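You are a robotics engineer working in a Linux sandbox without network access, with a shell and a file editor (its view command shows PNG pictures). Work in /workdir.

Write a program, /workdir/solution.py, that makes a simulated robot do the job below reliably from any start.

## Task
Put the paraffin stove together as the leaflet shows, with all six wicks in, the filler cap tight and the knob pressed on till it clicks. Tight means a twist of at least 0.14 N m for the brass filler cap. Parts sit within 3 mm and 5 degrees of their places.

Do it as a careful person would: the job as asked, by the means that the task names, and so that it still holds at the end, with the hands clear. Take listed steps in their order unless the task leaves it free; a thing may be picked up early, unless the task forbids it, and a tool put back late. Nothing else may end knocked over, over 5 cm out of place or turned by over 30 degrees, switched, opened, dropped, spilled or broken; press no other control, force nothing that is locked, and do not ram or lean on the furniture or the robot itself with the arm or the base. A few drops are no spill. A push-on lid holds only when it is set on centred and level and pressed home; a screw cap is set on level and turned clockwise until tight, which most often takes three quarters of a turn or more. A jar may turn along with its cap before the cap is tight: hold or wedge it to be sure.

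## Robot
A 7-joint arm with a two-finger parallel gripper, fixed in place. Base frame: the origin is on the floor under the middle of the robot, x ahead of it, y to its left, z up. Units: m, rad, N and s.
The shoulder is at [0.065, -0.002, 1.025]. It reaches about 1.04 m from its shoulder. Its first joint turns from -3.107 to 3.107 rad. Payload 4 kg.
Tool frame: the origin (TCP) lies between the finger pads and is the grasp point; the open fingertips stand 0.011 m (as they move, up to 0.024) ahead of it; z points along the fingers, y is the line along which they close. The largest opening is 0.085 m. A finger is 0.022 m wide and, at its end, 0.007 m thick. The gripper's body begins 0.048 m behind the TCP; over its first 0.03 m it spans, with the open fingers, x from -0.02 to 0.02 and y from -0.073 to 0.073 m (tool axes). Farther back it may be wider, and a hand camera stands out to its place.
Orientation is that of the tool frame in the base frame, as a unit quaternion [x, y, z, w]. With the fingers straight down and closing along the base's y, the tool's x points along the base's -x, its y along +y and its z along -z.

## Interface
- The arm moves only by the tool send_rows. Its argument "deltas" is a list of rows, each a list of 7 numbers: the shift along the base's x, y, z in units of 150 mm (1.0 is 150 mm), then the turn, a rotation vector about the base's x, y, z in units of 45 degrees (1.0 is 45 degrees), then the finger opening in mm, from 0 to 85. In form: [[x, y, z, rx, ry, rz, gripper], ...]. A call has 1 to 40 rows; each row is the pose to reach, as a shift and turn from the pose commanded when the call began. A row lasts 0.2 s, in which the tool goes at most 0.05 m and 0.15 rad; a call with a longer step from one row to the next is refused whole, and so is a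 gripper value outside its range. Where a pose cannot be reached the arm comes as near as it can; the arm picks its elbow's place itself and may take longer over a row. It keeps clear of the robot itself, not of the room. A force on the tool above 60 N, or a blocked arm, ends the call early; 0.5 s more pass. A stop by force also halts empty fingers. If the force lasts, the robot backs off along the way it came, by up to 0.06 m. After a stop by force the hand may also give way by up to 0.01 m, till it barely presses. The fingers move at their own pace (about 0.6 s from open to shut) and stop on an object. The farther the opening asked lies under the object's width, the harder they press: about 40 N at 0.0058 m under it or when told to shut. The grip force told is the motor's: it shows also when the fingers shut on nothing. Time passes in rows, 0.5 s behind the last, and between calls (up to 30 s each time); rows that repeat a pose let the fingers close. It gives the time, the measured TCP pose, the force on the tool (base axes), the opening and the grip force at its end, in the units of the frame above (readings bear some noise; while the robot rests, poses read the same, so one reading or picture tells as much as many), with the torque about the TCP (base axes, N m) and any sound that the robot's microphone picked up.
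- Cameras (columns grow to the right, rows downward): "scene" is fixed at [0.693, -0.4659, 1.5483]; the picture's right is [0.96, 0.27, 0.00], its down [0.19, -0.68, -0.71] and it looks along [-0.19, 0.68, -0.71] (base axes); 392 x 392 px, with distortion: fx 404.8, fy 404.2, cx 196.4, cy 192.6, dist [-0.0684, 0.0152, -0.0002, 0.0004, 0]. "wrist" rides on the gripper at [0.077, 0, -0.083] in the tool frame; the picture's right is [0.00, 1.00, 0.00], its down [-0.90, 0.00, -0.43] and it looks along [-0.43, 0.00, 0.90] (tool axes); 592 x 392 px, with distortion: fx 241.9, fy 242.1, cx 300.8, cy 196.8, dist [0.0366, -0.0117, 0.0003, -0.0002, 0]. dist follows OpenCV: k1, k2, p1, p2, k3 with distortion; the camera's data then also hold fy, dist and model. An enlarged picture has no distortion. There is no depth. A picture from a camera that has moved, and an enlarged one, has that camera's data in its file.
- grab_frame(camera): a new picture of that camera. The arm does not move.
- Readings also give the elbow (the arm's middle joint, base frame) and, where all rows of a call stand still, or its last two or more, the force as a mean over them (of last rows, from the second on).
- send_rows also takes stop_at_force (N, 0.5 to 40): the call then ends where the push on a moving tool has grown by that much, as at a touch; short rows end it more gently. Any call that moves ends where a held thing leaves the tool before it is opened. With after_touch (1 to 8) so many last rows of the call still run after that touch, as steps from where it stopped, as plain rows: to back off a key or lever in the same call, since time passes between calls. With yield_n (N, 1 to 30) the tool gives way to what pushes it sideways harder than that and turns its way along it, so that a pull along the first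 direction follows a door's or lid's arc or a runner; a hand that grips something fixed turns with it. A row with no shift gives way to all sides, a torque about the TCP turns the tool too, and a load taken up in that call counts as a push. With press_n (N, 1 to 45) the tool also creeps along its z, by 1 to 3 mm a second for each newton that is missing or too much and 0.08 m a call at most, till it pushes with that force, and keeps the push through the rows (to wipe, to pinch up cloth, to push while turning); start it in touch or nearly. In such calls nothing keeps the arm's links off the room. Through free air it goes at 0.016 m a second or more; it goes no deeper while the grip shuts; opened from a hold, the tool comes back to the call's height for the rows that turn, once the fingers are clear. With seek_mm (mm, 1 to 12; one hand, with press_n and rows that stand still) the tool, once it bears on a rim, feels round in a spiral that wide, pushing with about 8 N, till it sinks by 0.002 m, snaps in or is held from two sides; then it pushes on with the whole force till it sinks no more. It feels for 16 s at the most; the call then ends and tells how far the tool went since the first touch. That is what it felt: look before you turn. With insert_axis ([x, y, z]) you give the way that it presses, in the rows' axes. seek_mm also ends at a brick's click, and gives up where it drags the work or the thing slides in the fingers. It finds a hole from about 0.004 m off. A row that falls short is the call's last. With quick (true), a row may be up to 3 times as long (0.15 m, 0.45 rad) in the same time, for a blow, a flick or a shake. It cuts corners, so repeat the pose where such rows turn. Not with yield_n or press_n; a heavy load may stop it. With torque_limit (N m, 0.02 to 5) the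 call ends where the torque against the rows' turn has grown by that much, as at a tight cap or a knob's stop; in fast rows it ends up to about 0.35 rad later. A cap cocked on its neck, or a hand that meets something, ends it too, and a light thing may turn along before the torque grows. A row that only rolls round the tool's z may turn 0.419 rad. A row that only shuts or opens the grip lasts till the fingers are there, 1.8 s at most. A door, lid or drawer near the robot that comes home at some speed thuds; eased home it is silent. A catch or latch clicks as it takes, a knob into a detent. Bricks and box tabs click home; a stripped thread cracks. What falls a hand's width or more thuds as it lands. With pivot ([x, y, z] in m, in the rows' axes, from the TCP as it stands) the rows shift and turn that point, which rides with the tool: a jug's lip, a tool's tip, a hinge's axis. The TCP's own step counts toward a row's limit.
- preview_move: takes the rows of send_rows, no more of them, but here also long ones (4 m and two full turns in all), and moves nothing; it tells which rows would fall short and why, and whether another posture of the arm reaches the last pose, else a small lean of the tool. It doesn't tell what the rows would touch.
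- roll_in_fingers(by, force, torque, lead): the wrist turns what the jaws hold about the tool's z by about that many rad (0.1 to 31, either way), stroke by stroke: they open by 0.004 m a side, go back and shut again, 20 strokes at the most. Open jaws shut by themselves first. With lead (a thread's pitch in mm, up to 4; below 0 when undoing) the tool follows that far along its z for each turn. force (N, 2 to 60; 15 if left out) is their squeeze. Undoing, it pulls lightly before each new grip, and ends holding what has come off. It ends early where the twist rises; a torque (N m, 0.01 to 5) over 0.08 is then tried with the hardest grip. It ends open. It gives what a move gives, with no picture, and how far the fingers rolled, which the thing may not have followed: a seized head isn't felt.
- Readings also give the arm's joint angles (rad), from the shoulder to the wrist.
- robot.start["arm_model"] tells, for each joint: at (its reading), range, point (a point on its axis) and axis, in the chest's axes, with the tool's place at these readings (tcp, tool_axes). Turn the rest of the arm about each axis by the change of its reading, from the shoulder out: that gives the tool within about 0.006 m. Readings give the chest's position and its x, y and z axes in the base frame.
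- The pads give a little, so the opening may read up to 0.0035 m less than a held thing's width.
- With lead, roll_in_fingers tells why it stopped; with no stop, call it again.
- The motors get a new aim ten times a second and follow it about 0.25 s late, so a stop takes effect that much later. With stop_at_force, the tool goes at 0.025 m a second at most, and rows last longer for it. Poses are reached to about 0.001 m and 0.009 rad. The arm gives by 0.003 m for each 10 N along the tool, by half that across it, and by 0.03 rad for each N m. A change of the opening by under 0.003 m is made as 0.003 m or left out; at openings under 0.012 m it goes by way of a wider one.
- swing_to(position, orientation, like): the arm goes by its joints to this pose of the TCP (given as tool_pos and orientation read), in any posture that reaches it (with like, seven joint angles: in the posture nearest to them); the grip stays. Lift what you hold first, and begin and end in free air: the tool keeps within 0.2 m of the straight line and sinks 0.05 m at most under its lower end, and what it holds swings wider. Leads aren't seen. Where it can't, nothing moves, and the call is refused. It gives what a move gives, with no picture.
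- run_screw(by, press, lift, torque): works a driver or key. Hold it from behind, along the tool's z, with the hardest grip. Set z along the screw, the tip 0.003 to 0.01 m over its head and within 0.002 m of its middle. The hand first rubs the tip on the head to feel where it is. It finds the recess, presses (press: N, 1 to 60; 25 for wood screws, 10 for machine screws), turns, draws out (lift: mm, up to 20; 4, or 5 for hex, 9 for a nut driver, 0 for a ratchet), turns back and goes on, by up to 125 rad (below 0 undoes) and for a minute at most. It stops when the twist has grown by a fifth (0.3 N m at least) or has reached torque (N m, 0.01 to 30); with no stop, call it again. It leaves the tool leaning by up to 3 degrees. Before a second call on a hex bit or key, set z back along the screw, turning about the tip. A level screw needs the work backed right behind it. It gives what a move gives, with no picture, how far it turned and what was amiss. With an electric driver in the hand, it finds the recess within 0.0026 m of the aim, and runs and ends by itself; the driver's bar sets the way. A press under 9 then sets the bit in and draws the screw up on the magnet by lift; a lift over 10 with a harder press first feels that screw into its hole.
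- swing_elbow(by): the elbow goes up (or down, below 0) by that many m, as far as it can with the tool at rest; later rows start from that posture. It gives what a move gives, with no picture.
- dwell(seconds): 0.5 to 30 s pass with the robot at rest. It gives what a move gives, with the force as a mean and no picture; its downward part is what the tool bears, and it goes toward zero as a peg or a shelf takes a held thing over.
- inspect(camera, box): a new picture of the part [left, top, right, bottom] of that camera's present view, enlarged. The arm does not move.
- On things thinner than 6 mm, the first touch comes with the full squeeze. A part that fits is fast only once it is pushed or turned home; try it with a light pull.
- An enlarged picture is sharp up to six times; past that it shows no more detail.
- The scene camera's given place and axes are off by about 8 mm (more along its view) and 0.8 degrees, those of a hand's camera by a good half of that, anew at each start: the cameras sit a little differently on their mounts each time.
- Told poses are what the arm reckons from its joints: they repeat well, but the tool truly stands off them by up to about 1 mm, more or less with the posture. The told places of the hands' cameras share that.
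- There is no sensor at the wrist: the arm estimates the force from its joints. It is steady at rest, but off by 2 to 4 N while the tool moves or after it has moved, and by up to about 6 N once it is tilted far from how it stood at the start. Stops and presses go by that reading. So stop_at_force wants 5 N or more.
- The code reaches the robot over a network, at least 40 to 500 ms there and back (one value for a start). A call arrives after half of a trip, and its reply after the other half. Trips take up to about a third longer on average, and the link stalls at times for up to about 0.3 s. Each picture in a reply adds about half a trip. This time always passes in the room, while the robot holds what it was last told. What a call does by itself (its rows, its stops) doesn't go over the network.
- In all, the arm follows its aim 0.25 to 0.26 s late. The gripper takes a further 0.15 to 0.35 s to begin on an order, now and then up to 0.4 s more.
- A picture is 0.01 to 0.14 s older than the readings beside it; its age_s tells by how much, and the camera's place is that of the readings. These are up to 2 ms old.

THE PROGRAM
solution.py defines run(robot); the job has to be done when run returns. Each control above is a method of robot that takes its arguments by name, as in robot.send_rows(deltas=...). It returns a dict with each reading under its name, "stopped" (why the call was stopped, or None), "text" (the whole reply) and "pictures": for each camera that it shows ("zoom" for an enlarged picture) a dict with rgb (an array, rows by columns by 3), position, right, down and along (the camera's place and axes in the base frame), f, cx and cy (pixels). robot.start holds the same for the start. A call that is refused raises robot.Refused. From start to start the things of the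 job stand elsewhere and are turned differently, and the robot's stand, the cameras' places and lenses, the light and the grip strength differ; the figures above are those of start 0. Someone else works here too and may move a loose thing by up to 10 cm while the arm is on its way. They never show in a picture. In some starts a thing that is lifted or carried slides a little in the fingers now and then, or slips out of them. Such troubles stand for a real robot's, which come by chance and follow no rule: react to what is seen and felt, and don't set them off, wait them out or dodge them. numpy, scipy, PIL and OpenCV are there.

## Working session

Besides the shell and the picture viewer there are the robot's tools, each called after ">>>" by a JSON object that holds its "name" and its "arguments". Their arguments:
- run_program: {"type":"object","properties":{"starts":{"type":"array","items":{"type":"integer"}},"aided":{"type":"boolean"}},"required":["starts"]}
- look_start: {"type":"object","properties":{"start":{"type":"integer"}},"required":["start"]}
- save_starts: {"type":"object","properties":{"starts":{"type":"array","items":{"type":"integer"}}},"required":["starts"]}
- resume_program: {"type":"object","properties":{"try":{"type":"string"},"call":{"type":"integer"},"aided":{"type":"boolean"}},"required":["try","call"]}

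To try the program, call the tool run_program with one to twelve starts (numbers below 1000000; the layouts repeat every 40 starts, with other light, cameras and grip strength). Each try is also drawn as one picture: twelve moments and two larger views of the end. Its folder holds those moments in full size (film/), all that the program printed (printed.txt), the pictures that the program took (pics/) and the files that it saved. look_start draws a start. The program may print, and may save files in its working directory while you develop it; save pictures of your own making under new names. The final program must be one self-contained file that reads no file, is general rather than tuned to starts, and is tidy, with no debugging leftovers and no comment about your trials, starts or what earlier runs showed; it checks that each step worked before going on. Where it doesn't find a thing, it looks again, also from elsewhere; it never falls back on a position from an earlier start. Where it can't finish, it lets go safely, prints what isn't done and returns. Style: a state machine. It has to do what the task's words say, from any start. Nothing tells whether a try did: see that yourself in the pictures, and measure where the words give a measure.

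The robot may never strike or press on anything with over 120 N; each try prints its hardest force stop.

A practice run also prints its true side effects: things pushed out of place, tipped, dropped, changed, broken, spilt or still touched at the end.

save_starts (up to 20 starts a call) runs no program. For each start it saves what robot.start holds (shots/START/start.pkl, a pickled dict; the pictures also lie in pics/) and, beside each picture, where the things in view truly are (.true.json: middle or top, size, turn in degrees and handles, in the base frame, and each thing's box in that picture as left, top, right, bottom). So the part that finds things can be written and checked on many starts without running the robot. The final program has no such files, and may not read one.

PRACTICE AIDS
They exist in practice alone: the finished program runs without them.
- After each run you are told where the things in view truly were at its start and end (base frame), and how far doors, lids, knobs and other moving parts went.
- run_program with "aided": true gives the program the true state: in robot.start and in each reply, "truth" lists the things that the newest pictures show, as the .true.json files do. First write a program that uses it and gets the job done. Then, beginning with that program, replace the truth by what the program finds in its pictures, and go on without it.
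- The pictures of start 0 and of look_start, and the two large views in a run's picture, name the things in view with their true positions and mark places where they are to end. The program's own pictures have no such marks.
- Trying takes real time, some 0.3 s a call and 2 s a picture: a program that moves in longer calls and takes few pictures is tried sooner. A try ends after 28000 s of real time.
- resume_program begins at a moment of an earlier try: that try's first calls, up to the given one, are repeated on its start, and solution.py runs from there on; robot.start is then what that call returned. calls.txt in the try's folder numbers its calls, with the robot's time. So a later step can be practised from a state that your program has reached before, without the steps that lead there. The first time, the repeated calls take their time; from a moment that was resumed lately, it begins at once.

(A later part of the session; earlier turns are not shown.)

```bash
cd /workdir; cat src/d_view.py src/e_arm.py
```

```text
# ---------------------------------------------------------------- pictures

def fingertip(width):
    """How far the fingertips stand ahead of the TCP at this opening."""
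    return np.sqrt(0.0575 ** 2 - (width / 2 - 0.0057) ** 2) - 0.033


def finger_boxes(width):
    """Boxes in the tool frame round what the wrist camera sees of the hand."""
    tip, half = fingertip(width), width / 2
    links = [[[-0.014, max(half - 0.008, 0.003), -0.1], [0.014, half + out * MM, tip - back * MM]]
             for out, back in ((16, 38), (33, 44), (40, 51), (47, 59), (56, 66))]
    one_side = np.array([
        [[-0.012, half - 0.0005, tip - 0.040], [0.012, half + 0.008, tip + 0.001]],
        [[-0.008, half, tip - 0.040], [0.008, half + 0.015, tip - 0.004]],
        [[-0.030, 0.0, -0.1], [0.030, 0.04, -0.066]], *links])
    return np.vstack([one_side, one_side * [1, -1, 1]])


def between_pads(points, width):
    """Which of these points in the tool frame lie between the finger pads."""
    return (abs(points - UP * (fingertip(width) - 0.019)) < (0.011, width / 2 + 0.002, 0.018)).all(-1)


# Points on edges in a shape's frame and in the camera's, with their normals in the picture, their cues, and how much
# of their length shows.
Edges = namedtuple("Edges", "points local normals cues weights")


class Mount:
    """Where a camera truly sits, seen from where the robot tells that it sits."""

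    def __init__(self):
        self.offset = np.eye(4)


class View:
    """A picture, with its camera and the hand that shows in it."""

    def __init__(self, picture, mount, tool=None, width=None):
        self.rgb = picture["rgb"]
        self.focal, self.centre = picture["f"], np.array([picture["cx"], picture["cy"]])
        self.size = np.array(self.rgb.shape[1::-1])
        self.told = frame(picture["position"])
        u, _, vt = np.linalg.svd(np.transpose([picture["right"], picture["down"], picture["along"]]))
        self.told[:3, :3] = u @ vt
        self.mount, self.tool, self.width = mount, tool, width
        self._layers = {}

    @property
    def camera(self):
        return self.told @ self.mount.offset

    @cached_property
    def smooth(self):
        return cv2.GaussianBlur(self.rgb.astype(np.float32), (0, 0), 1.1)

    @cached_property
    def _edges(self):
        """The picture's edge pixels, and the direction across each in units of a bin."""
        tone = np.sqrt(self.smooth + 10) * 250
        dx, dy = cv2.Sobel(tone, -1, 1, 0), cv2.Sobel(tone, -1, 0, 1)
        xx, xy, yy = (dx * dx).sum(2), (dx * dy).sum(2), (dy * dy).sum(2)
        strength = np.sqrt(xx + yy)
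        across = np.arctan2(2 * xy, xx - yy) / 2
        floor = np.clip(np.percentile(strength, 25), 30, 150)
        slope = [np.clip(strength * part(across), -32000, 32000).astype(np.int16) for part in (np.cos, np.sin)]
        return cv2.Canny(*slope, 2.5 * floor, 5 * floor, L2gradient=True) > 0, across * EDGE_BINS / np.pi

    def region_of(self, seeds):
        """The smooth patches of the picture in which these points lie."""
        tone = np.log(cv2.GaussianBlur(self.smooth, (0, 0), 0.8) + 25)
        slope = norm(np.dstack([cv2.Sobel(tone, -1, 1, 0), cv2.Sobel(tone, -1, 0, 1)])) / 8
        smooth = cv2.erode((slope < 0.035).astype(np.uint8), np.ones((3, 3)))
        labels = cv2.connectedComponents(smooth, connectivity=4)[1]
        pixels = self.project(seeds)
        columns, rows = pixels[self.holds(pixels)].astype(int).T
        votes = np.bincount(labels[rows, columns], minlength=labels.max() + 1)
        votes[0] = 0
        return cv2.dilate((votes >= 4)[labels].astype(np.uint8), np.ones((5, 5))) > 0

    def layer(self, index):
        """Each pixel's distance from the nearest edge of one direction, or from the nearest pixel of one colour."""
        if index not in self._layers:
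            if index < EDGE_BINS:
                edges, across = self._edges
                marked = edges & (abs(wrap(across - index, EDGE_BINS)) < 0.85)
            else:
                marked = list(COLOURS.values())[index - EDGE_BINS](*cv2.split(self.smooth))
            self._layers[index] = np.minimum(cv2.distanceTransform((~marked).astype(np.uint8), cv2.DIST_L2, 3), 999)
        return self._layers[index]

    def pixels(self, local):
        """Where points given in the camera's frame fall in the picture."""
        return local[..., :2] / np.maximum(local[..., 2:], 1e-3) * self.focal + self.centre

    def project(self, points):
        return self.pixels(apply(inverse(self.camera), points))

    def holds(self, pixels, margin=2):
        return ((pixels >= margin) & (pixels < self.size - 1 - margin)).all(-1)

    def looks(self, colour, points):
        """Which of these points show in that colour."""
        pixels = self.project(points)
        columns, rows = np.clip(pixels, 0, self.size - 1).astype(int).T
        return self.holds(pixels) & COLOURS[colour](*self.smooth[rows, columns].T)

    def on_plane(self, pixels, z):
        """The points at height z that these pixels show."""
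        rays = np.c_[(pixels - self.centre) / self.focal, np.ones(len(pixels))] @ self.camera[:3, :3].T
        return origin(self.camera) + rays * (z - self.camera[2, 3]) / np.minimum(rays[:, 2:], -1e-3)

    def unhidden(self, points, rods):
        """Which points neither the hand nor one of these solids hides."""
        eye = origin(self.camera)
        hidden = behind_rods(points, eye, rods)
        if self.tool is not None:
            to_tool = inverse(self.tool)
            hidden |= behind_boxes(apply(to_tool, points), apply(to_tool, eye), finger_boxes(self.width))
        return ~hidden

    def edges_of(self, shape, pose, blockers):
        """The edges of a shape that are not hidden."""
        eye = apply(inverse(pose), origin(self.camera))
        edges = shape.edges_from(eye)
        edges = edges[~behind_rods(edges[:, 0:3] + shape.dark * (edges[:, 0:3] - eye), eye, shape.rods)]
        edges = edges[self.unhidden(apply(pose, edges[:, 0:3]), blockers)]
        to_camera = inverse(self.camera) @ pose
        local = apply(to_camera, edges[:, 0:3])
        sight_plane = np.cross(unit(local), edges[:, 3:6] @ to_camera[:3, :3].T)
        sight_plane *= np.sign((sight_plane * (edges[:, 6:9] @ to_camera[:3, :3].T)).sum(1) + 1e-12)[:, None]
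        return Edges(edges[:, 0:3], local, unit(sight_plane[:, :2]), edges[:, 9:12], norm(sight_plane))

    def paints_of(self, shape, pose, blockers):
        """The colour marks of a shape that are neither hidden nor in the fingers' shade: their points and layers."""
        paints = np.vstack([shape.paints, shape.halos_from(apply(inverse(pose), origin(self.camera)))])
        seen = self.unhidden(apply(pose, paints[:, :3]), np.vstack([place_rods(pose, shape.rods), blockers]))
        seen &= ~between_pads(apply(inverse(self.tool) @ pose, paints[:, :3]), min(self.width, 0.012))
        return paints[seen, :3], paints[seen, 3].astype(int)

    def agreement(self, points, layers, weights, poses, tolerance):
        """For each pose of these marks: the weight of those that agree with the picture, and of those in it."""
        hits, counts = np.zeros(len(poses)), np.zeros(len(poses))
        to_camera = np.tensordot(inverse(self.camera)[:3], poses.T, (1, 1)).astype(np.float32)
        points, weights = np.c_[points, np.ones(len(points))].astype(np.float32), weights.astype(np.float32)
        for index in np.unique(layers):
            (x, y, z), weight = points[layers == index] @ to_camera, weights[layers == index]
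            scale = np.float32(self.focal) / np.maximum(z, 1e-3)
            u, v = x * scale + np.float32(self.centre[0]), y * scale + np.float32(self.centre[1])
            distance = cv2.remap(self.layer(index), u, v, cv2.INTER_NEAREST, borderValue=-1)
            limit = np.float32(tolerance) * scale * (1 if index < EDGE_BINS else 0.5) + 1.2
            inside = distance >= 0
            hits += weight @ (np.maximum(1 - (distance / limit) ** 2, 0) * inside)
            counts += weight @ inside
        return np.array([hits, counts])

    def find_edges(self, pixels, normals, cues, reach):
        """Looks along each normal, up to reach pixels either way, for an edge: its offset, and a weight."""
        steps = np.arange(-np.ceil(reach) - 1, np.ceil(reach) + 1.1, 0.5)
        line = (pixels[:, None] + steps[:, None] * normals[:, None]).astype(np.float32)
        colours = cv2.remap(self.smooth, line[..., 0], line[..., 1], cv2.INTER_LINEAR)
        fall = (colours[:, :-4] - colours[:, 4:]) / 2
        strength = np.where(cues.any(1)[:, None], (fall * cues[:, None]).sum(2), norm(fall) * 0.8)
        before, here, after = strength[:, :-2], strength[:, 1:-1], strength[:, 2:]
        steps = steps[3:-3]
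        peaks = (here >= before) & (here > after) & (here > 1.2)
        merit = np.sqrt(np.maximum(here, 0)) * peaks * np.exp(-0.7 * (steps / reach) ** 2)
        best = np.arange(len(pixels)), merit.argmax(1)
        bend = np.minimum(before[best] - 2 * here[best] + after[best], -1e-6)
        offsets = steps[best[1]] + 0.25 * (before[best] - after[best]) / bend * peaks[best]
        inside = self.holds(line[:, 0]) & self.holds(line[:, -1])
        return offsets, peaks[best] * inside * np.minimum(here[best] / 5, 1)


# ---------------------------------------------------------------- finding shapes in pictures

NO_RODS = np.zeros((0, 9))
NO_SHIFT = np.zeros((1, 3))
CELL = 0.09
PLAY_UNITS = np.repeat([MM, DEG], 3)
SCATTER = np.vstack([np.zeros(6), np.random.default_rng(0).uniform(-1, 1, (6000, 6))])


class Match(namedtuple("Match", "score size pose")):
    """A pose of a shape, the share of its edges and colours that the pictures confirm, and how much of it shows."""

    @property
    def merit(self):
        return (self.score - 0.1) * self.size

    def beats(self, other):
        """Whether it explains the pictures clearly better than a match that is likelier in itself."""
        return self.merit > 1.2 * other.merit + 5 and self.score > other.score + 0.15


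def best_of(matches):
    return max(matches, key=lambda found: found.merit, default=Match(0, 0, None))


def match_among(views, shape, pose, trials, tolerance, blockers):
    """The best of these trial poses, which all lie near a pose."""
    edge, paint = np.zeros((2, len(trials))), np.zeros((2, len(trials)))
    middles = trials[:, :3, :3] @ shape.middle + trials[:, :3, 3]
    box = np.array(list(product(*zip(middles.min(0) - shape.extent, middles.max(0) + shape.extent))))
    for view in views:
        corners = view.project(box)
        if (corners.max(0) < 0).any() or (corners.min(0) > view.size).any():
            continue
        edges = view.edges_of(shape, pose, blockers)
        bins = np.round(np.arctan2(*edges.normals.T[::-1]) * EDGE_BINS / np.pi).astype(int) % EDGE_BINS
        edge += view.agreement(edges.points, bins, edges.weights, trials, tolerance)
        points, layers = view.paints_of(shape, pose, blockers)
        paint += view.agreement(points, layers, np.ones(len(layers)), trials, tolerance)
    few = 0.06 * (len(shape.edges) + 2 * len(shape.sides))
    scores = edge[0] / (edge[1] + few) * (paint[0] + 1) / (paint[1] + 1.5)
    best = scores.argmax()
    return Match(scores[best], edge[1, best], trials[best])


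def match(views, shape, pose, shifts=NO_SHIFT, tolerance=0.7 * MM, blockers=NO_RODS):
    """Tries a shape at each shift from a pose and gives the best."""
    trials = np.tile(pose, (len(shifts), 1, 1))
    trials[:, :3, 3] += shifts
    return match_among(views, shape, pose, trials, tolerance, blockers)


def best_match(views, shape, poses, shifts=NO_SHIFT, tolerance=0.7 * MM, blockers=NO_RODS):
    return best_of(match(views, shape, pose, shifts, tolerance, blockers) for pose in poses)


def hunt(views, shape, pose, spans, pivot, blockers=NO_RODS):
    """Closes in on a pose that is off by up to three shifts (mm) and three turns (degrees) in the frame pivot."""
    spans, on_pivot = spans * PLAY_UNITS, inverse(pivot) @ pose
    levers = np.r_[1, 1, 1, norm(np.cross(np.eye(3)[:, None], apply(on_pivot, shape.skin))).max(1)]
    sizes = MM * 1.15 ** np.arange(30)
    while True:
        counts = np.maximum(2 * spans * levers / sizes[:, None], 1).prod(1)
        size = sizes[np.argmax(counts < len(SCATTER) / 2)]
        offsets = SCATTER[:int(4 * counts[0]) + 20] * spans
        trials = frames(offsets[:, :3], offsets[:, 3:])
        found = match_among(views, shape, pivot @ on_pivot, pivot @ trials @ on_pivot, max(0.8 * size, MM), blockers)
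        if size == sizes[0]:
            return found
        on_pivot = inverse(pivot) @ found.pose
        spans = np.minimum(spans, np.maximum(spans / 2, size / levers)) * 0.9


def sight(view, shape, pose, reach, blockers):
    """Pairs a shape's edge points with edges in a picture, each given as a plane through the camera."""
    edges = view.edges_of(shape, pose, blockers)
    points, local, normals, cues, weights = (part[view.holds(view.pixels(edges.local))] for part in edges)
    if not len(points):
        return view, points, local, weights
    pixels, pixel_size = view.pixels(local), np.median(local[:, 2]) / view.focal
    offsets, strengths = view.find_edges(pixels, normals, cues, max(reach / pixel_size, 1.5))
    rays = (pixels + offsets[:, None] * normals - view.centre) / view.focal
    planes = unit(np.c_[normals, -(normals * rays).sum(1)])
    return view, points, planes, weights * strengths / (0.4 * MM + pixel_size) ** 2


def fit(views, shape, pose, play, pivot=None, blockers=NO_RODS, reaches=(1.5, 1, 0.6, 0.5), apparent=None):
    """Moves a shape till its edges lie on those in the pictures.

    play tells how far the pose may be off: three shifts (mm) and three turns (degrees) in the frame pivot.
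    reaches tell how far (mm) edges are looked for in each round. Given the pose at which the shape appears in each
    single view, the camera's mount is fitted too.
    """
    pivot = pose if pivot is None else pivot
    mount = views[0].mount
    play = np.r_[play, (4, 4, 8, 0.6, 0.6, 0.6) if apparent else np.zeros(6)] * np.tile(PLAY_UNITS, 2)
    change = np.r_[np.zeros(6), origin(mount.offset), rotvec_of(mount.offset)]
    fitted = pose
    for number, reach in enumerate(np.multiply(reaches, MM)):
        apart = apparent and number == 0
        sights = [sight(view, shape, apparent[k] if apart else fitted, reach, blockers) for k, view in enumerate(views)]
        for softness in (30, 10, 3, 1, 1, 1) if apart else (1, 1, 1, 1):
            matrix, vector = np.eye(12), -change / np.maximum(play, 1e-9) * (play > 0)
            for view, points, planes, weights in sights:
                to_camera = inverse(view.camera)
                local = apply(to_camera @ fitted, points)
                errors = (local * planes).sum(1)
                pivot_planes = planes @ (to_camera @ pivot)[:3, :3]
                levers = apply(inverse(pivot) @ fitted, points) - change[:3]
                slopes = play * np.c_[pivot_planes, np.cross(levers, pivot_planes), -planes, -np.cross(local, planes)]
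                weighted = slopes.T * (weights / (1 + (3 * errors / reach / softness) ** 2))
                matrix, vector = matrix + weighted @ slopes, vector - weighted @ errors
            change += play * np.linalg.solve(matrix, vector)
            fitted = pivot @ frame(change[0:3], change[3:6]) @ inverse(pivot) @ pose
            if apparent:
                mount.offset = frame(change[6:9], change[9:12])
    return match(views, shape, fitted, blockers=blockers)


def scan(views, shape, stances, cells, step, count, ground=None, blockers=NO_RODS):
    """Tries a shape in each stance all over these cells, resting on the ground. Gives the best matches that differ."""
    found, best = [], []
    for cell, stance in product(cells, stances):
        pose, shifts = moved(stance, cell), grid(CELL / 2, step)
        if ground:
            lifts = ground.lifts(apply(pose, shape.surface(1.6 * step)), shifts)
            pose, shifts[:, 2] = moved(pose, UP * lifts.mean()), lifts - lifts.mean()
        found.append(match(views, shape, pose, shifts, step * 0.7, blockers))
    for candidate in sorted(found, key=lambda other: -other.merit):
        if len(best) < count and all(shape.apart(candidate.pose, other.pose) > 5 * step for other in best):
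            best.append(candidate)
    return best


def settle(views, shape, pose, reach, turn=0.0, blockers=NO_RODS):
    """Fits a thing that rests as in this pose, but may stand up to reach away and be turned up to turn."""
    step = max(reach / 12, 0.8 * MM)
    poses = [turned(pose, UP * angle, apply(pose, shape.middle)) for angle in np.arange(-turn, turn + 1e-6, 2 * DEG)]
    rough = best_match(views, shape, poses, grid(reach, step), max(step, 1.2 * MM), blockers).pose
    play = (3, 3, 0.3, 0, 0, 2 if turn else 0)
    stayed, shifted = (fit(views, shape, start, play, frame(apply(start, shape.middle)), blockers)
                       for start in (pose, rough))
    return stayed if stayed.score > shifted.score - 0.02 else shifted


def polish(views, shape, pose, step, spins, blockers):
    """Fits a thing in all its freedoms, from a pose that is off by a step or two and by any of these spins."""
    cube = np.array(list(product((-1, -0.5, 0, 0.5, 1), repeat=3)))
    pose = best_match(views, shape, [pose @ spin(angle) for angle in spins], cube * step, step * 0.7, blockers).pose
    for size in (step, 0.6 * step, 0.35 * step):
        turns = grid(1, 1) * size / shape.extent * 1.3
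        poses = [pose @ turned(np.eye(4), turn, shape.middle) for turn in turns]
        pose = best_match(views, shape, poses, cube * size * 1.5, max(size * 0.7, MM), blockers).pose
    play = (2, 2, 2, 4, 4, 3 if len(spins) > 1 else 0)
    return fit(views, shape, pose, play, pose @ frame(shape.middle), blockers)


# ---------------------------------------------------------------- the arm

UPPER_ARM, FOREARM, WRIST_TO_TCP = 0.4208, 0.3143, 0.31
LONGEST_REACH = 0.72    # from the shoulder to the middle of the wrist
MOST_BEND = 2.0         # between the forearm and the fingers
EASY_JOINTS = np.array([0.0, 0.1, 0.0, 1.4, 0.0, 1.4, 0.0])
ROW_TURN = 0.13
GRIP_DEPTH = 8 * MM     # from the point that is gripped to the fingertips


class Trouble(Exception):
    """A step did not go as planned."""


class Slipped(Trouble):
    """The part has left the fingers."""


class FellShort(Trouble):
    """The arm cannot take a pose from its present posture."""


def wrist_of(tool):
    """The middle of the wrist, from the shoulder."""
    return origin(tool) - WRIST_TO_TCP * axis(tool) - SHOULDER


def forearm_to(wrist):
    """The direction of the forearm with the elbow up."""
    stretch = norm(wrist)
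    droop = np.arccos(np.clip((FOREARM ** 2 + stretch ** 2 - UPPER_ARM ** 2) / (2 * FOREARM * stretch), -1, 1))
    return apply(frame(rotvec=compass(bearing(wrist) + np.pi / 2) * droop), wrist / stretch)


def lean_of(tool):
    """The turn that takes the fingers from straight down to where they point."""
    return swing(-UP, axis(tool))


def twist_of(tool):
    """How far the hand is turned about its fingers, from having its camera on the side away from the robot."""
    return wrap(heading_of(frame(rotvec=-lean_of(tool)) @ tool) - azimuth_of(origin(tool)))


def strain(tool):
    """How awkward a tool pose is for the arm; infinite unless it is reached with the elbow up and the hand dipped."""
    wrist = wrist_of(tool)
    stretch = norm(wrist)
    if not 0.27 < stretch < LONGEST_REACH:
        return np.inf
    forearm, twist = forearm_to(wrist), twist_of(tool)
    bend, hinge = angle_between(forearm, axis(tool)), np.cross(forearm, axis(tool))
    dip = hinge @ compass(bearing(wrist) + np.pi / 2)
    roll = abs(twist + wrap(np.arctan2(hinge @ tool[:3, 0], -hinge @ tool[:3, 1]) - twist))
    if bend > MOST_BEND or dip < 0.1 or max(roll, abs(twist)) > 2.8:
        return np.inf
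    return (max(stretch - 0.68, 0) * 25 + max(bend - 1.7, 0) * 3 + max(0.4 - dip, 0) * 4
            + 0.15 * roll + max(roll - 2.1, 0) * 2)


def within_reach(tool, pivot=(0, 0, 0)):
    """Leans a tool pose toward the robot, about a point in the tool's frame, as far as the arm needs to reach it."""
    side = compass(azimuth_of(origin(tool)) - np.pi / 2)
    for angle in np.arange(0, 45, 2) * DEG:
        leaning = turned(tool, side * angle, apply(tool, pivot)) if angle else tool
        wrist, share = wrist_of(leaning), 0.97 if angle else 1
        if norm(wrist) < LONGEST_REACH * share and angle_between(forearm_to(wrist), axis(leaning)) < MOST_BEND * share:
            return leaning
    return tool


def drawn_back(tool, distance):
    return moved(tool, -axis(tool) * distance)


def hand_balls(width):
    """Balls (centre in the tool frame, radius) that fill the hand at this opening."""
    tip, half = fingertip(width) / MM, width / 2 / MM
    finger = [(x, half + 3.5, tip - back, 3.8) for x in (-7.5, 0, 7.5) for back in (3.5, 10, 17, 25, 33)]
    finger += [(0, half + 7.5, tip - back, 6) for back in (13, 21, 29, 37)]
    finger += [(x, half + 7, tip - 50, 10) for x in (-9, 9)] + [(x, half / 2 + 11, -55, 10) for x in (-9, 9)]
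    finger += [(0, half + 20, tip - 50, 10), (0, 38 + 0.6 * half, -50, 10), (0, 52 + 0.25 * half, -70, 12)]
    finger += [(0, 20, -75, 25), (70, 25, -168, 22)]
    body = [(0, 0, z, 47) for z in (-118, -160, -210, -260, -310)]
    body += [(84, 0, -94, 19), (57, 0, -105, 9), (-48, 0, -95, 24)]
    return np.vstack([finger, np.multiply(finger, (1, -1, 1, 1)), body]) * MM


def place_balls(pose, balls):
    return np.c_[apply(pose, balls[:, :3]), balls[:, 3]]


def blend(a, b, shares):
    """Poses between two tool poses. The hand turns the way that does not wind up its wrist."""
    azimuths = azimuth_of(origin(a)), azimuth_of(origin(b))
    start, end = (np.r_[origin(tool), apply(spin(-azimuth), lean_of(tool)), twist_of(tool), azimuth]
                  for tool, azimuth in zip((a, b), azimuths))
    change = end - start
    change[7] = wrap(change[7])
    if abs(wrap(change[6])) < 0.5:
        change[6] = wrap(change[6])
    return [frame(values[0:3], UP * values[7]) @ frame(rotvec=values[3:6]) @ hand_down((0, 0, 0), values[6])
            for values in start + np.outer(shares, change)]


def turn_along(poses):
    return sum(norm(rotvec_of(inverse(a) @ b)) for a, b in zip(poses, poses[1:]))


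class Arm:
    """The robot's controls and cameras, in poses of the base frame."""

    def __init__(self, robot):
        self.robot = robot
        self.sounds = []
        self.holding = False
        self._read(robot.start)
        self.opening = min(self.width, 0.085)
        self.mount = Mount()
        self.finder = View(robot.start["pictures"]["wrist"], self.mount)
        self.camera_in_tool = inverse(self.tool) @ self.finder.told

    def _read(self, reply):
        self.tool = self.aim = frame(reply["tool_pos"], Rotation.from_quat(reply["orientation"]).as_rotvec())
        self.force, self.width = np.array(reply["wrist_force"]), reply["gripper_width"]
        self.joints = np.array(reply["joint angles"])
        self.sounds.append(str(reply.get("heard") or ""))
        if self.holding and (self.width < 0.6 * MM or "left the tool" in (reply["stopped"] or "")):
            self.holding = False
            raise Slipped("the part has left the fingers")
        return reply

    def has_heard(self, word):
        return any(word in sound for sound in self.sounds)

    def _send(self, poses, **options):
        """Sends one row for each pose. Gives the reason if the robot stopped, and the number of rows that it tried."""
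        rows = [[*(origin(pose) - origin(self.aim)) / 0.15, *rotvec_of(pose @ inverse(self.aim)) / (np.pi / 4),
                 self.opening / MM] for pose in poses]
        reply = self._read(self.robot.send_rows(deltas=np.array(rows).tolist(), **options))
        short = re.search(r"out of reach\D*(\d+)", reply["text"])
        tried = int(short[1]) if short else len(poses)
        if short and not reply["stopped"]:
            self.aim = poses[tried - 1]
        return reply["stopped"], tried

    def follow(self, waypoints, step, leeway, **options):
        """Goes through these poses, falling short by leeway at most. Gives the reason if the robot stopped."""
        poses = []
        for a, b in zip([self.aim, *waypoints], waypoints):
            turn = turn_along(blend(a, b, np.linspace(0, 1, 5)))
            count = int(max(norm(origin(b) - origin(a)) / step, turn / ROW_TURN)) + 1
            poses += blend(a, b, np.arange(1, count + 1) / count)
        while poses:
            batch = poses[:38 if turn_along(poses[:38]) < 2.7 else 20]
            stopped, tried = self._send(batch + batch[-1:] * (len(batch) == len(poses)), **options)
            if stopped:
                return stopped
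            if norm(origin(self.aim) - origin(self.tool)) + 0.1 * turn_along([self.aim, self.tool]) > leeway:
                raise FellShort("the arm fell short")
            poses = poses[tried:]
        return None

    def move(self, *waypoints, step=0.045, leeway=0.025):
        stopped = self.follow(waypoints, step, leeway)
        if stopped:
            raise Trouble(stopped)

    def travel(self, way, step=0.045):
        """Goes a long way through free air, and lifts the elbow if it has swung aside."""
        self.move(*way, step=step)
        if abs(self.joints[2]) > 0.4:
            self._read(self.robot.swing_elbow(by=0.3))

    def feel(self, pose, limit=6):
        """Goes gently to a pose and stops at a touch. Tells whether there was one.

        The force is only an estimate, so a stop far from the pose counts once it has come twice at the same place.
        """
        left = np.inf
        for _ in range(4):
            if not self.follow([pose], 4 * MM, 5 * MM, stop_at_force=limit):
                return False
            before, left = left, norm(origin(pose) - origin(self.tool))
            if left < 3 * MM or left > before - 1.5 * MM:
                break
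        return True

    def rise(self, height):
        self.move(within_reach(moved(self.tool, UP * height)), step=0.01, leeway=np.inf)

    def nudge(self, shift):
        """Shifts the aim a little and waits, so that the force read is the one at rest."""
        self._send([moved(self.aim, shift)] * 2)

    def set_opening(self, opening):
        self.holding, self.opening = False, opening
        self._send([self.aim])

    def swing_to(self, pose, like=None):
        """Goes to a pose by the joints, ending near these angles, or else with the elbow up and the wrist unwound."""
        like = np.r_[azimuth_of(origin(pose)), EASY_JOINTS[1:6], twist_of(pose)] if like is None else like
        self._read(self.robot.swing_to(position=origin(pose).tolist(), like=like.tolist(),
                                       orientation=Rotation.from_matrix(pose[:3, :3]).as_quat().tolist()))

    def tool_at(self, joints):
        """The tool's pose at these joint angles."""
        model, pose = self.robot.start["arm_model"], frame(self.robot.start["chest position"])
        for point, direction, change in zip(model["point"], model["axis"], joints - model["at"]):
            pose = pose @ turned(np.eye(4), unit(direction) * change, point)
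        return pose @ frame(model["tcp"], Rotation.from_matrix(np.transpose(model["tool_axes"])).as_rotvec())

    def unwind(self):
        """Lifts the wrist high and then takes the easiest posture, in swings so short that their way is known."""
        easy = np.r_[azimuth_of(origin(self.tool)), EASY_JOINTS[1:]]
        for goal in (np.where([0, 1, 0, 1, 0, 0, 0], easy, self.joints), easy):
            count = int(abs(goal - self.joints).max() / 0.5) + 1
            for joints in np.linspace(self.joints, goal, count + 1)[1:]:
                self.swing_to(self.tool_at(joints), joints)

    def screw(self, turns, torque, lead):
        """Turns what lies between the fingers clockwise. Tells whether the twist rose to the torque."""
        reply = self._read(self.robot.roll_in_fingers(by=2 * np.pi * turns, force=20, torque=torque, lead=lead))
        self.opening = min(self.width, 0.085)
        return "torque" in (reply["stopped"] or "")

    def photo(self, points=None, margin=0.0):
        """A wrist picture, enlarged to these points and a margin round them."""
        size = self.finder.size
        low, high = np.zeros(2), size
        if points is not None:
            local = apply(inverse(self.tool @ self.camera_in_tool @ self.mount.offset), points)
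            pixels = np.clip(self.finder.pixels(local), 0, size)
            middle = (pixels.min(0) + pixels.max(0)) / 2
            half = np.ptp(pixels, axis=0) * 0.52 + margin * self.finder.focal / max(np.median(local[:, 2]), 0.05)
            half = size * np.clip((half / size).max(), 1 / 11, 1 / 2)
            middle = np.clip(middle, half, size - half)
            low, high = middle - half, middle + half
        reply = self.robot.inspect(camera="wrist", box=np.r_[low, high].round().astype(int).tolist())
        return View(reply["pictures"]["zoom"], self.mount, self.tool, self.width)

    def scene(self):
        return View(self.robot.grab_frame(camera="scene")["pictures"]["scene"], Mount())
```

```bash
cd /workdir; cat src/f_room.py
```

```text
# ---------------------------------------------------------------- the room

class Thing:
    """Something on the table. Its pose is None while it is not known where it is."""

    def __init__(self, kind):
        self.kind, self.shape = kind, kind.shape
        self.pose = None
        self.last_seen = None   # where its middle was when it got lost
        self.base = None        # the tank or rack that it stands in
        self.step = None        # the step on whose seat it sits

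    @property
    def rods(self):
        return place_rods(self.pose, self.shape.rods)

    @property
    def skin(self):
        return apply(self.pose, self.shape.skin)

    @property
    def middle(self):
        return apply(self.pose, self.shape.middle)

    def lose(self):
        if self.pose is not None:
            self.last_seen = self.middle
        self.pose = self.base = self.step = None


class Ground:
    """Maps of the table with these things on it: how high they rise, and how far it is from bare table's border."""

    STEP = 2.5 * MM

    def __init__(self, room, things):
        self.table, self.corner = room.table, room.map_points[0, :2]
        free = cv2.resize(room.free.astype(np.uint8), None, fx=MAP_STEP / self.STEP, fy=MAP_STEP / self.STEP)
        self.heights = np.full(free.shape, room.table, np.float32)
        for thing in things:
            points = apply(thing.pose, thing.shape.surface(0.8 * self.STEP))
            np.maximum.at(self.heights, self._cells(points), points[:, 2])
        bare = (free > 0) & ~ndimage.binary_fill_holes(self.heights > room.table + MM)
        self.clearances = ndimage.distance_transform_edt(bare) * self.STEP
        self.on_table = free > 0

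    def _cells(self, points):
        cells = np.clip((points[..., :2] - self.corner) / self.STEP + 0.5, 0, len(self.heights) - 1).astype(int)
        return cells[..., 0], cells[..., 1]

    def lifts(self, points, shifts=NO_SHIFT):
        """For each level shift of these points: how far they have to rise to rest on the ground."""
        return (self.heights[self._cells(points[:, None] + shifts)] - points[:, 2:]).max(0)

    def clearance(self, points):
        return self.clearances[self._cells(points)]

    def hazard(self, points):
        """How bad it would be if something fell at these places: least on bare table, most beside the table."""
        return np.exp(-self.clearance(points) / 0.03) + 4 * ~self.on_table[self._cells(points)]


MAP_STEP = 0.01


class Room:
    """What is known of the table and the things on it."""

    def __init__(self):
        self.table = 0.74       # the usual height, till it is measured
        self.tank, self.rack = Thing(TANK), Thing(RACK)
        self.parts = [Thing(step.kind) for step in STEPS]
        self.clutter = NO_RODS  # a fence round all that is not part of the job
        self.map_points = self.free = None

    def known(self, without=()):
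        return [t for t in (self.tank, self.rack, *self.parts) if t.pose is not None and t not in without]

    def rods(self, without=()):
        return np.vstack([NO_RODS, *(thing.rods for thing in self.known(without))])

    def obstacles(self, without=()):
        return np.vstack([self.rods(without), self.clutter])

    def ground(self, without=()):
        return Ground(self, self.known(without))

    def relocate(self, thing, pose):
        """Gives a thing a new pose and takes along what stands in it."""
        for part in self.parts:
            if part.base is thing:
                part.pose = pose @ inverse(thing.pose) @ part.pose
        thing.pose = pose

    def seated(self, kind=None):
        return [part for part in self.parts if part.step is not None and kind in (None, part.kind)]

    def loose(self, kind=None):
        return [part for part in self.parts if part.step is None and kind in (None, part.kind)]

    def open_steps(self, kind=None):
        taken = [part.step for part in self.seated()]
        return [step for step in STEPS if kind in (None, step.kind) and not any(step is other for other in taken)]

    def stove(self):
        """The shape of the tank with all that sits on it, less what lies in the dark at the foot of the chimney."""
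        shape = Shape()
        for thing in (self.tank, *self.seated()):
            shape.include(thing.shape, inverse(self.tank.pose) @ thing.pose)
        if self.seated(CHIMNEY):
            shape.edges, shape.paints = (marks[(norm(marks[:, :2]) > 57.5 * MM) | (marks[:, 2] > 130 * MM)]
                                         for marks in (shape.edges, shape.paints))
        return shape

    def seat(self, step):
        """Where the step's part belongs. The pan support goes where the ring truly lies."""
        seat = self.tank.pose @ frame(step.seat * MM)
        for ring in self.seated(RING) if step.kind is PAN else ():
            seat[:2, 3] = ring.pose[:2, 3]
        return seat

    def is_on_seat(self, pose, step):
        seat, symmetry = self.seat(step), step.kind.symmetry
        off = origin(pose) - origin(seat)
        off[2] -= np.clip(off[2], -step.sink * MM, 0)
        return (norm(off) < 2.6 * MM and tilt_of(pose) < 4 * DEG
                and (not symmetry or abs(wrap(yaw(pose) - yaw(seat), symmetry)) < 4 * DEG))

    def empty_holes(self):
        """The poses of things that would stand in the rack's empty holes."""
        holes = [] if self.rack.pose is None else rack_holes(self.rack.pose)
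        return [hole for hole in holes if all(flat_distance(origin(hole), origin(part.pose)) > 0.015
                                              for part in self.parts if part.base is self.rack)]

    def has_space_for(self, thing, pose):
        """Whether a thing at this pose would keep out of the table and of all other things."""
        rods = self.rods(without=[thing, *(part for part in self.parts if part.base is thing)])
        points = apply(pose, thing.shape.surface(thing.shape.extent / 6))
        depths = np.minimum(rod_distances(points, rods).min(1), points[:, 2] - self.table)
        return np.percentile(depths, 10) > -2.5 * MM

    def map_clutter(self, views):
        """Fences off whatever else stands on the table, as high as the pictures allow it to be."""
        levels = np.arange(0, 0.31, 0.02)
        points = grid(0.7, MAP_STEP) + at_height(origin(self.tank.pose), self.table)
        square = (round(len(points) ** 0.5),) * 2
        rods = self.rods()
        columns = columns_over(rods)
        spans = norm(points[:, None, :2] - columns[:, :2])
        gaps = (spans - columns[:, 2]).min(1)
        seeds = points[(gaps > 0.012) & (gaps < 0.024)]
        empty, seen = np.zeros((len(levels), len(points)), bool), np.zeros(len(points), bool)
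        for view in views:
            visible = seeds[view.unhidden(seeds, rods)]
            bare = view.region_of(visible[view.looks("grey", visible)])
            red, _, blue = cv2.split(view.smooth)
            low = cv2.erode((red > 1.75 * blue + 5).astype(np.uint8), np.ones((3, 3))) > 0
            for k, level in enumerate(levels):
                pixels = view.project(points + UP * level)
                inside = np.nonzero(view.holds(pixels))[0]
                inside = inside[view.unhidden(points[inside] + UP * level, NO_RODS if k else rods)]
                across, down = pixels[inside].astype(int).T
                empty[k, inside] |= bare[down, across] | (low[down, across] & (k > 0))
                seen[inside] |= k == 0
        shadows = (spans - 1.25 * columns[:, 2]).min(1) < 0.022
        free = (empty[0] | shadows).reshape(square)
        taken = ndimage.binary_opening(seen.reshape(square) & ~free, np.ones((3, 3)))
        fence = np.nonzero((taken & ndimage.binary_dilation(free, iterations=3)).ravel())[0]
        toward_robot = points[fence] + np.linspace(0.03, 0.3, 28)[:, None, None] * unit(SHOULDER - points[fence])
        cells = np.clip((toward_robot - points[0])[..., :2] / MAP_STEP, 0, square[0] - 1).round().astype(int)
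        fence = fence[empty[0].reshape(square)[cells[..., 0], cells[..., 1]].any(0)]
        heights = np.where(empty.any(0), levels[empty.argmax(0)], levels[-1])
        self.clutter = np.array([[*points[k], *UP, heights[k], 0, MAP_STEP / 2] for k in fence]).reshape(-1, 9)
        bare = ndimage.binary_opening(empty[0].reshape(square), np.ones((2, 2))) | (gaps < 0).reshape(square)
        outline = cv2.convexHull(cv2.findNonZero(bare.astype(np.uint8)))
        within = cv2.fillConvexPoly(np.zeros(square, np.uint8), outline, 1) > 0
        self.map_points, self.free = points, ndimage.binary_closing(free, np.ones((3, 3))) & within


def rack_holes(pose):
    return [pose @ frame(hole * MM) for hole in RACK_HOLES]


# ---------------------------------------------------------------- ways through the room

def crowding(balls, rods, table):
    """A cost that grows as these balls come near the rods or the table, and steeply once they would touch."""
    rods = rods[norm(rods[:, :2] - balls[0, :2]) < 0.27 + rods[:, 8] + rods[:, 6] * norm(rods[:, 3:5])]
    over_table = np.where(balls[:, 3] > 6 * MM, balls[:, 2] - table, np.inf)
    gaps = (np.minimum(rod_distances(balls[:, :3], rods).min(1, initial=1), over_table) - balls[:, 3]) / MM
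    wanted = 7 + balls[:, 3] / MM * 0.6
    return 3 * (np.maximum(1 - gaps / wanted, 0) ** 2).max() + np.clip(1 - gaps.min(), 0, 30)


def lift_needed(balls, columns, floor, margin):
    """How far these balls have to rise to be over the floor, and to pass over the columns with this margin."""
    columns = columns[norm(columns[:, :2] - balls[0, :2]) < 0.35 + columns[:, 2]]
    aside = norm(balls[:, None, :2] - columns[:, :2]) - columns[:, 2]
    room = (balls[:, 3:] + margin) ** 2 - np.maximum(aside, 0) ** 2
    rise = columns[:, 3] + np.sqrt(np.maximum(room, 0)) - balls[:, 2:3]
    return max((floor + balls[:, 3] - balls[:, 2]).max(), rise[room > 0].max(initial=-np.inf))


def arch_over(heights, spacing):
    """Heights, at least those given, that rise once and sink once and are nowhere very steep."""
    apart = abs(np.subtract.outer(*[np.arange(len(heights))] * 2))
    raised = (heights - 1.5 * spacing * np.maximum(apart - 1, 0)).max(1)
    return np.minimum(np.maximum.accumulate(raised), np.maximum.accumulate(raised[::-1])[::-1])


def route(start, goal, balls, columns, table, spacing, ground=None):
    """Tool poses that lead from above the start, over everything, to above the goal.

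    Given the ground, the way keeps the last ball, which stands for the load, over bare table where it can.
    """
    travel = (origin(goal) - origin(start))[:2]
    length = max(norm(travel), 0.2 * turn_along(blend(start, goal, np.linspace(0, 1, 5))))
    shares = np.linspace(0, 1, int(length / spacing) + 2)
    straight = blend(start, goal, shares)
    aside = compass(bearing(travel) + np.pi / 2) * min(0.3 * norm(travel), 0.1)
    lowest = balls[place_balls(start, balls)[:, 2].argmin(), :3]
    choices = []
    for early, late in sorted(product(range(-2, 3), repeat=2), key=norm):
        bows = 3 * shares * (1 - shares) * (early * (1 - shares) + late * shares)
        poses = [moved(pose, aside * bow) for pose, bow in zip(straight, bows)]
        heights = np.array([pose[2, 3] + lift_needed(place_balls(pose, balls), columns, table + 0.035, 0.012)
                            for pose in poses])
        heights[[0, -1]] = np.maximum(heights[[0, -1]], (start[2, 3], goal[2, 3]))
        poses = [within_reach(moved(pose, UP * (z - pose[2, 3])), lowest)
                 for pose, z in zip(poses, arch_over(heights, spacing))]
        path = np.array([apply(pose, balls[-1, :3]) for pose in (start, *poses, goal)])
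        hazard = ground.hazard(path[1:]) * (0.5 + 10 * (path[1:, 2] - table)) if ground else 0
        cost = (norm(np.diff(path, axis=0)) * (0.5 + hazard)).sum()
        out_of_reach = sum(np.isinf(strain(pose)) for pose in poses[1:])
        choices.append((cost + out_of_reach, poses))
        if not ground and not out_of_reach and heights.max() < table + 0.38:
            break
    return min(choices, key=lambda choice: choice[0])[1]


def viewpoint(point, distance, heading, arm, room, slant=16 * DEG):
    """A tool pose from which the wrist camera looks down on a point, clear of the fingers, with about this heading."""
    sight_line = apply(frame(rotvec=(0, -12 * DEG, 0)), UP)
    rods, balls, choices = room.obstacles(), hand_balls(arm.opening), []
    for turn, pitch, extra in product(np.arange(-90, 91, 15) * DEG, np.arange(0, 51, 8) * DEG, (0, 0.06, 0.12)):
        tool = hand_down((0, 0, 0), heading + turn, pitch)
        tool = moved(tool, point - apply(tool, origin(arm.camera_in_tool) + sight_line * (distance + extra)))
        choices.append((strain(tool) + 1.5 * abs(turn) + 3 * abs(pitch - slant) + 12 * extra, tool))
    cost, tool = cheapest(choices, lambda pose: 3 * crowding(place_balls(pose, balls + (0, 0, 0, 0.02)), rods, 0))
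    if np.isinf(cost):
        raise Trouble("there is no place to look from")
    return tool


def cheapest(choices, surcharge, bound=np.inf):
    """Of these pairs of a cost and a choice, the one that is cheapest with its surcharge, if it is under the bound."""
    best = (bound, None)
    for cost, choice in sorted(choices, key=lambda pair: pair[0]):
        if cost >= best[0]:
            break
        best = min(best, (cost + surcharge(choice), choice), key=lambda pair: pair[0])
    return best


# ---------------------------------------------------------------- how to grip a part, and where to take it

OPEN_BY, RELEASE_BY = 14 * MM, 9 * MM   # how much wider than a part the jaws are on the way to it, and on leaving it
STEEPEST = 56 * DEG                     # between the fingers and the vertical

# held: the part's pose in the tool's frame once the jaws are shut. Grips of one family hold the part alike.
Grip = namedtuple("Grip", "tool held width family")
Setting = namedtuple("Setting", "tool on_seat")


def turns_by(period):
    return np.arange(0, 2 * np.pi - 1e-6, period or 15 * DEG)


def resting(shape, rotvec):
    """The shape, turned, with its middle over the origin and its lowest point level with it."""
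    pose = frame(rotvec=rotvec) @ frame(-shape.middle)
    return moved(pose, -UP * apply(pose, shape.skin)[:, 2].min())


class Planner:
    """Finds how to take a part to its seat or, failing that, to a place from where it can be taken there."""

    def __init__(self, room, part, step, failed, detours):
        self.part, self.kind, self.table, self.failed = part, part.kind, room.table, failed
        self.rods, self.ground = room.obstacles(without=[part]), room.ground(without=[part])
        seat = room.seat(step)
        self.goals = [(0.05 * lift, moved(seat, UP * lift * MM), True) for lift in range(0, step.drop + 1, 7)]
        self.goals += [(cost + 3 * detours, pose, False) for cost, pose in self.resting_places(room.map_points)]

    def resting_places(self, points):
        """Poses on bare table, each with a cost, from which the part is easy to take to its seat."""
        shape, ground = self.kind.shape, self.ground
        costs = (40 * np.maximum(shape.extent + 0.04 - ground.clearance(points), 0)
                 + 2 * norm((points - self.part.middle)[:, :2])
                 + 15 * np.maximum(abs(norm((points - SHOULDER)[:, :2]) - 0.52) - 0.06, 0))
        for _ in range(3):
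            spot, cost = points[costs.argmin()], costs.min()
            costs[norm(points - spot) < 0.08] = np.inf
            stances = [(4, np.zeros(3))] if self.kind is not LEG else []
            if 90 in self.kind.tilts:
                stances += [(8, compass(azimuth_of(spot) + (turn + 90) * DEG) * np.pi / 2)
                            for turn in (90, 130, -90, -130)]
            for extra, rotvec in stances:
                pose = moved(resting(shape, rotvec), spot)
                if ground.clearance(apply(pose, shape.skin)).min() > 0.008:
                    yield cost + extra, pose

    def grips(self):
        """Ways to grip the part as it lies, each with what it costs in itself."""
        kind = self.kind
        for lean, (number, hold) in product(range(-175, 181, 5), enumerate(kind.holds)):
            if not hold.leans[0] <= abs(lean) <= hold.leans[1]:
                continue
            width, contact = hold.width * MM, np.multiply(hold.contact, MM)
            tip, slew = fingertip(width), turned(np.eye(4), np.multiply(hold.slew, DEG), contact)
            own = hand_down(contact, 0, lean * DEG) @ frame(UP * (GRIP_DEPTH - tip))
            corners = [(x, side * (width / 2 + gap), tip) for x in (-0.011, 0, 0.011) for side in (-1, 1)
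                       for gap in np.array([2, 7, 13]) * MM]
            for turn in turns_by(kind.grip_turn):
                tool = self.part.pose @ spin(turn) @ slew @ own
                slope = np.pi - tilt_of(tool)
                if slope < STEEPEST:
                    lift = max(self.ground.lifts(apply(tool, corners))[0] + np.clip(width / 8, MM, 2.5 * MM), 0)
                    if lift < (5.5 + 7 * np.sin(slope)) * MM:
                        cost = hold.cost + 0.02 * abs(lean - kind.lean / DEG) + 0.1 * lift / MM
                        held = moved(inverse(spin(turn) @ own), -tool[2, :3] * lift)
                        family = (lean, number, turn if kind.symmetry else 0, round(lift / 0.004))
                        yield cost + 3 * abs(tool[2, 1]) * (lift > 0), Grip(moved(tool, UP * lift), held, width, family)

    def crowding(self, tool, opening):
        """How crowded the hand is at a pose and on the way by which it comes there."""
        balls = hand_balls(opening)
        return crowding(place_balls(tool, np.vstack([balls, balls[::2] - (0, 0, 0.03, 0)])), self.rods, self.table)

    def awkwardness(self, tool):
        """What a pose costs the arm, and more if one like it has gone wrong."""
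        alike = [other for other in self.failed
                 if norm(origin(other) - origin(tool)) < 0.04 and turn_along([tool, other]) < 0.5]
        return strain(tool) + min(strain(drawn_back(tool, 0.04)), 3) + 2 * len(alike)

    def best_setting(self, held, width, bound=np.inf, aside=False):
        """The cost of setting down a part that is held so, and how to do it; on bare table if it is to go aside."""
        best = (bound, None)
        for cost, pose, on_seat in sorted(self.goals, key=lambda goal: goal[0]):
            if cost < best[0] and not (aside and on_seat):
                tools = [pose @ spin(turn) @ inverse(held) for turn in turns_by(self.kind.symmetry)]
                choices = [(cost + self.awkwardness(tool) + on_seat * 0.15 * max(-pitch_of(tool) / DEG - 5, 0),
                            Setting(tool, on_seat)) for tool in tools if np.pi - tilt_of(tool) < STEEPEST]
                found = cheapest(choices, lambda setting: self.crowding(setting.tool, width + RELEASE_BY), best[0])
                best = found if found[1] else best
        return best

    def best_grip(self):
        """The cost of the best grip with what follows from it, and the grip."""
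        settings = {}

        def surcharge(grip):
            cost = self.crowding(grip.tool, grip.width + OPEN_BY)
            if cost < 12 and grip.family not in settings:
                settings[grip.family] = self.best_setting(grip.held, grip.width, 30)[0]
            return 1.5 * cost + settings.get(grip.family, 30)

        return cheapest([(cost + self.awkwardness(grip.tool), grip) for cost, grip in self.grips()], surcharge, 30)
```

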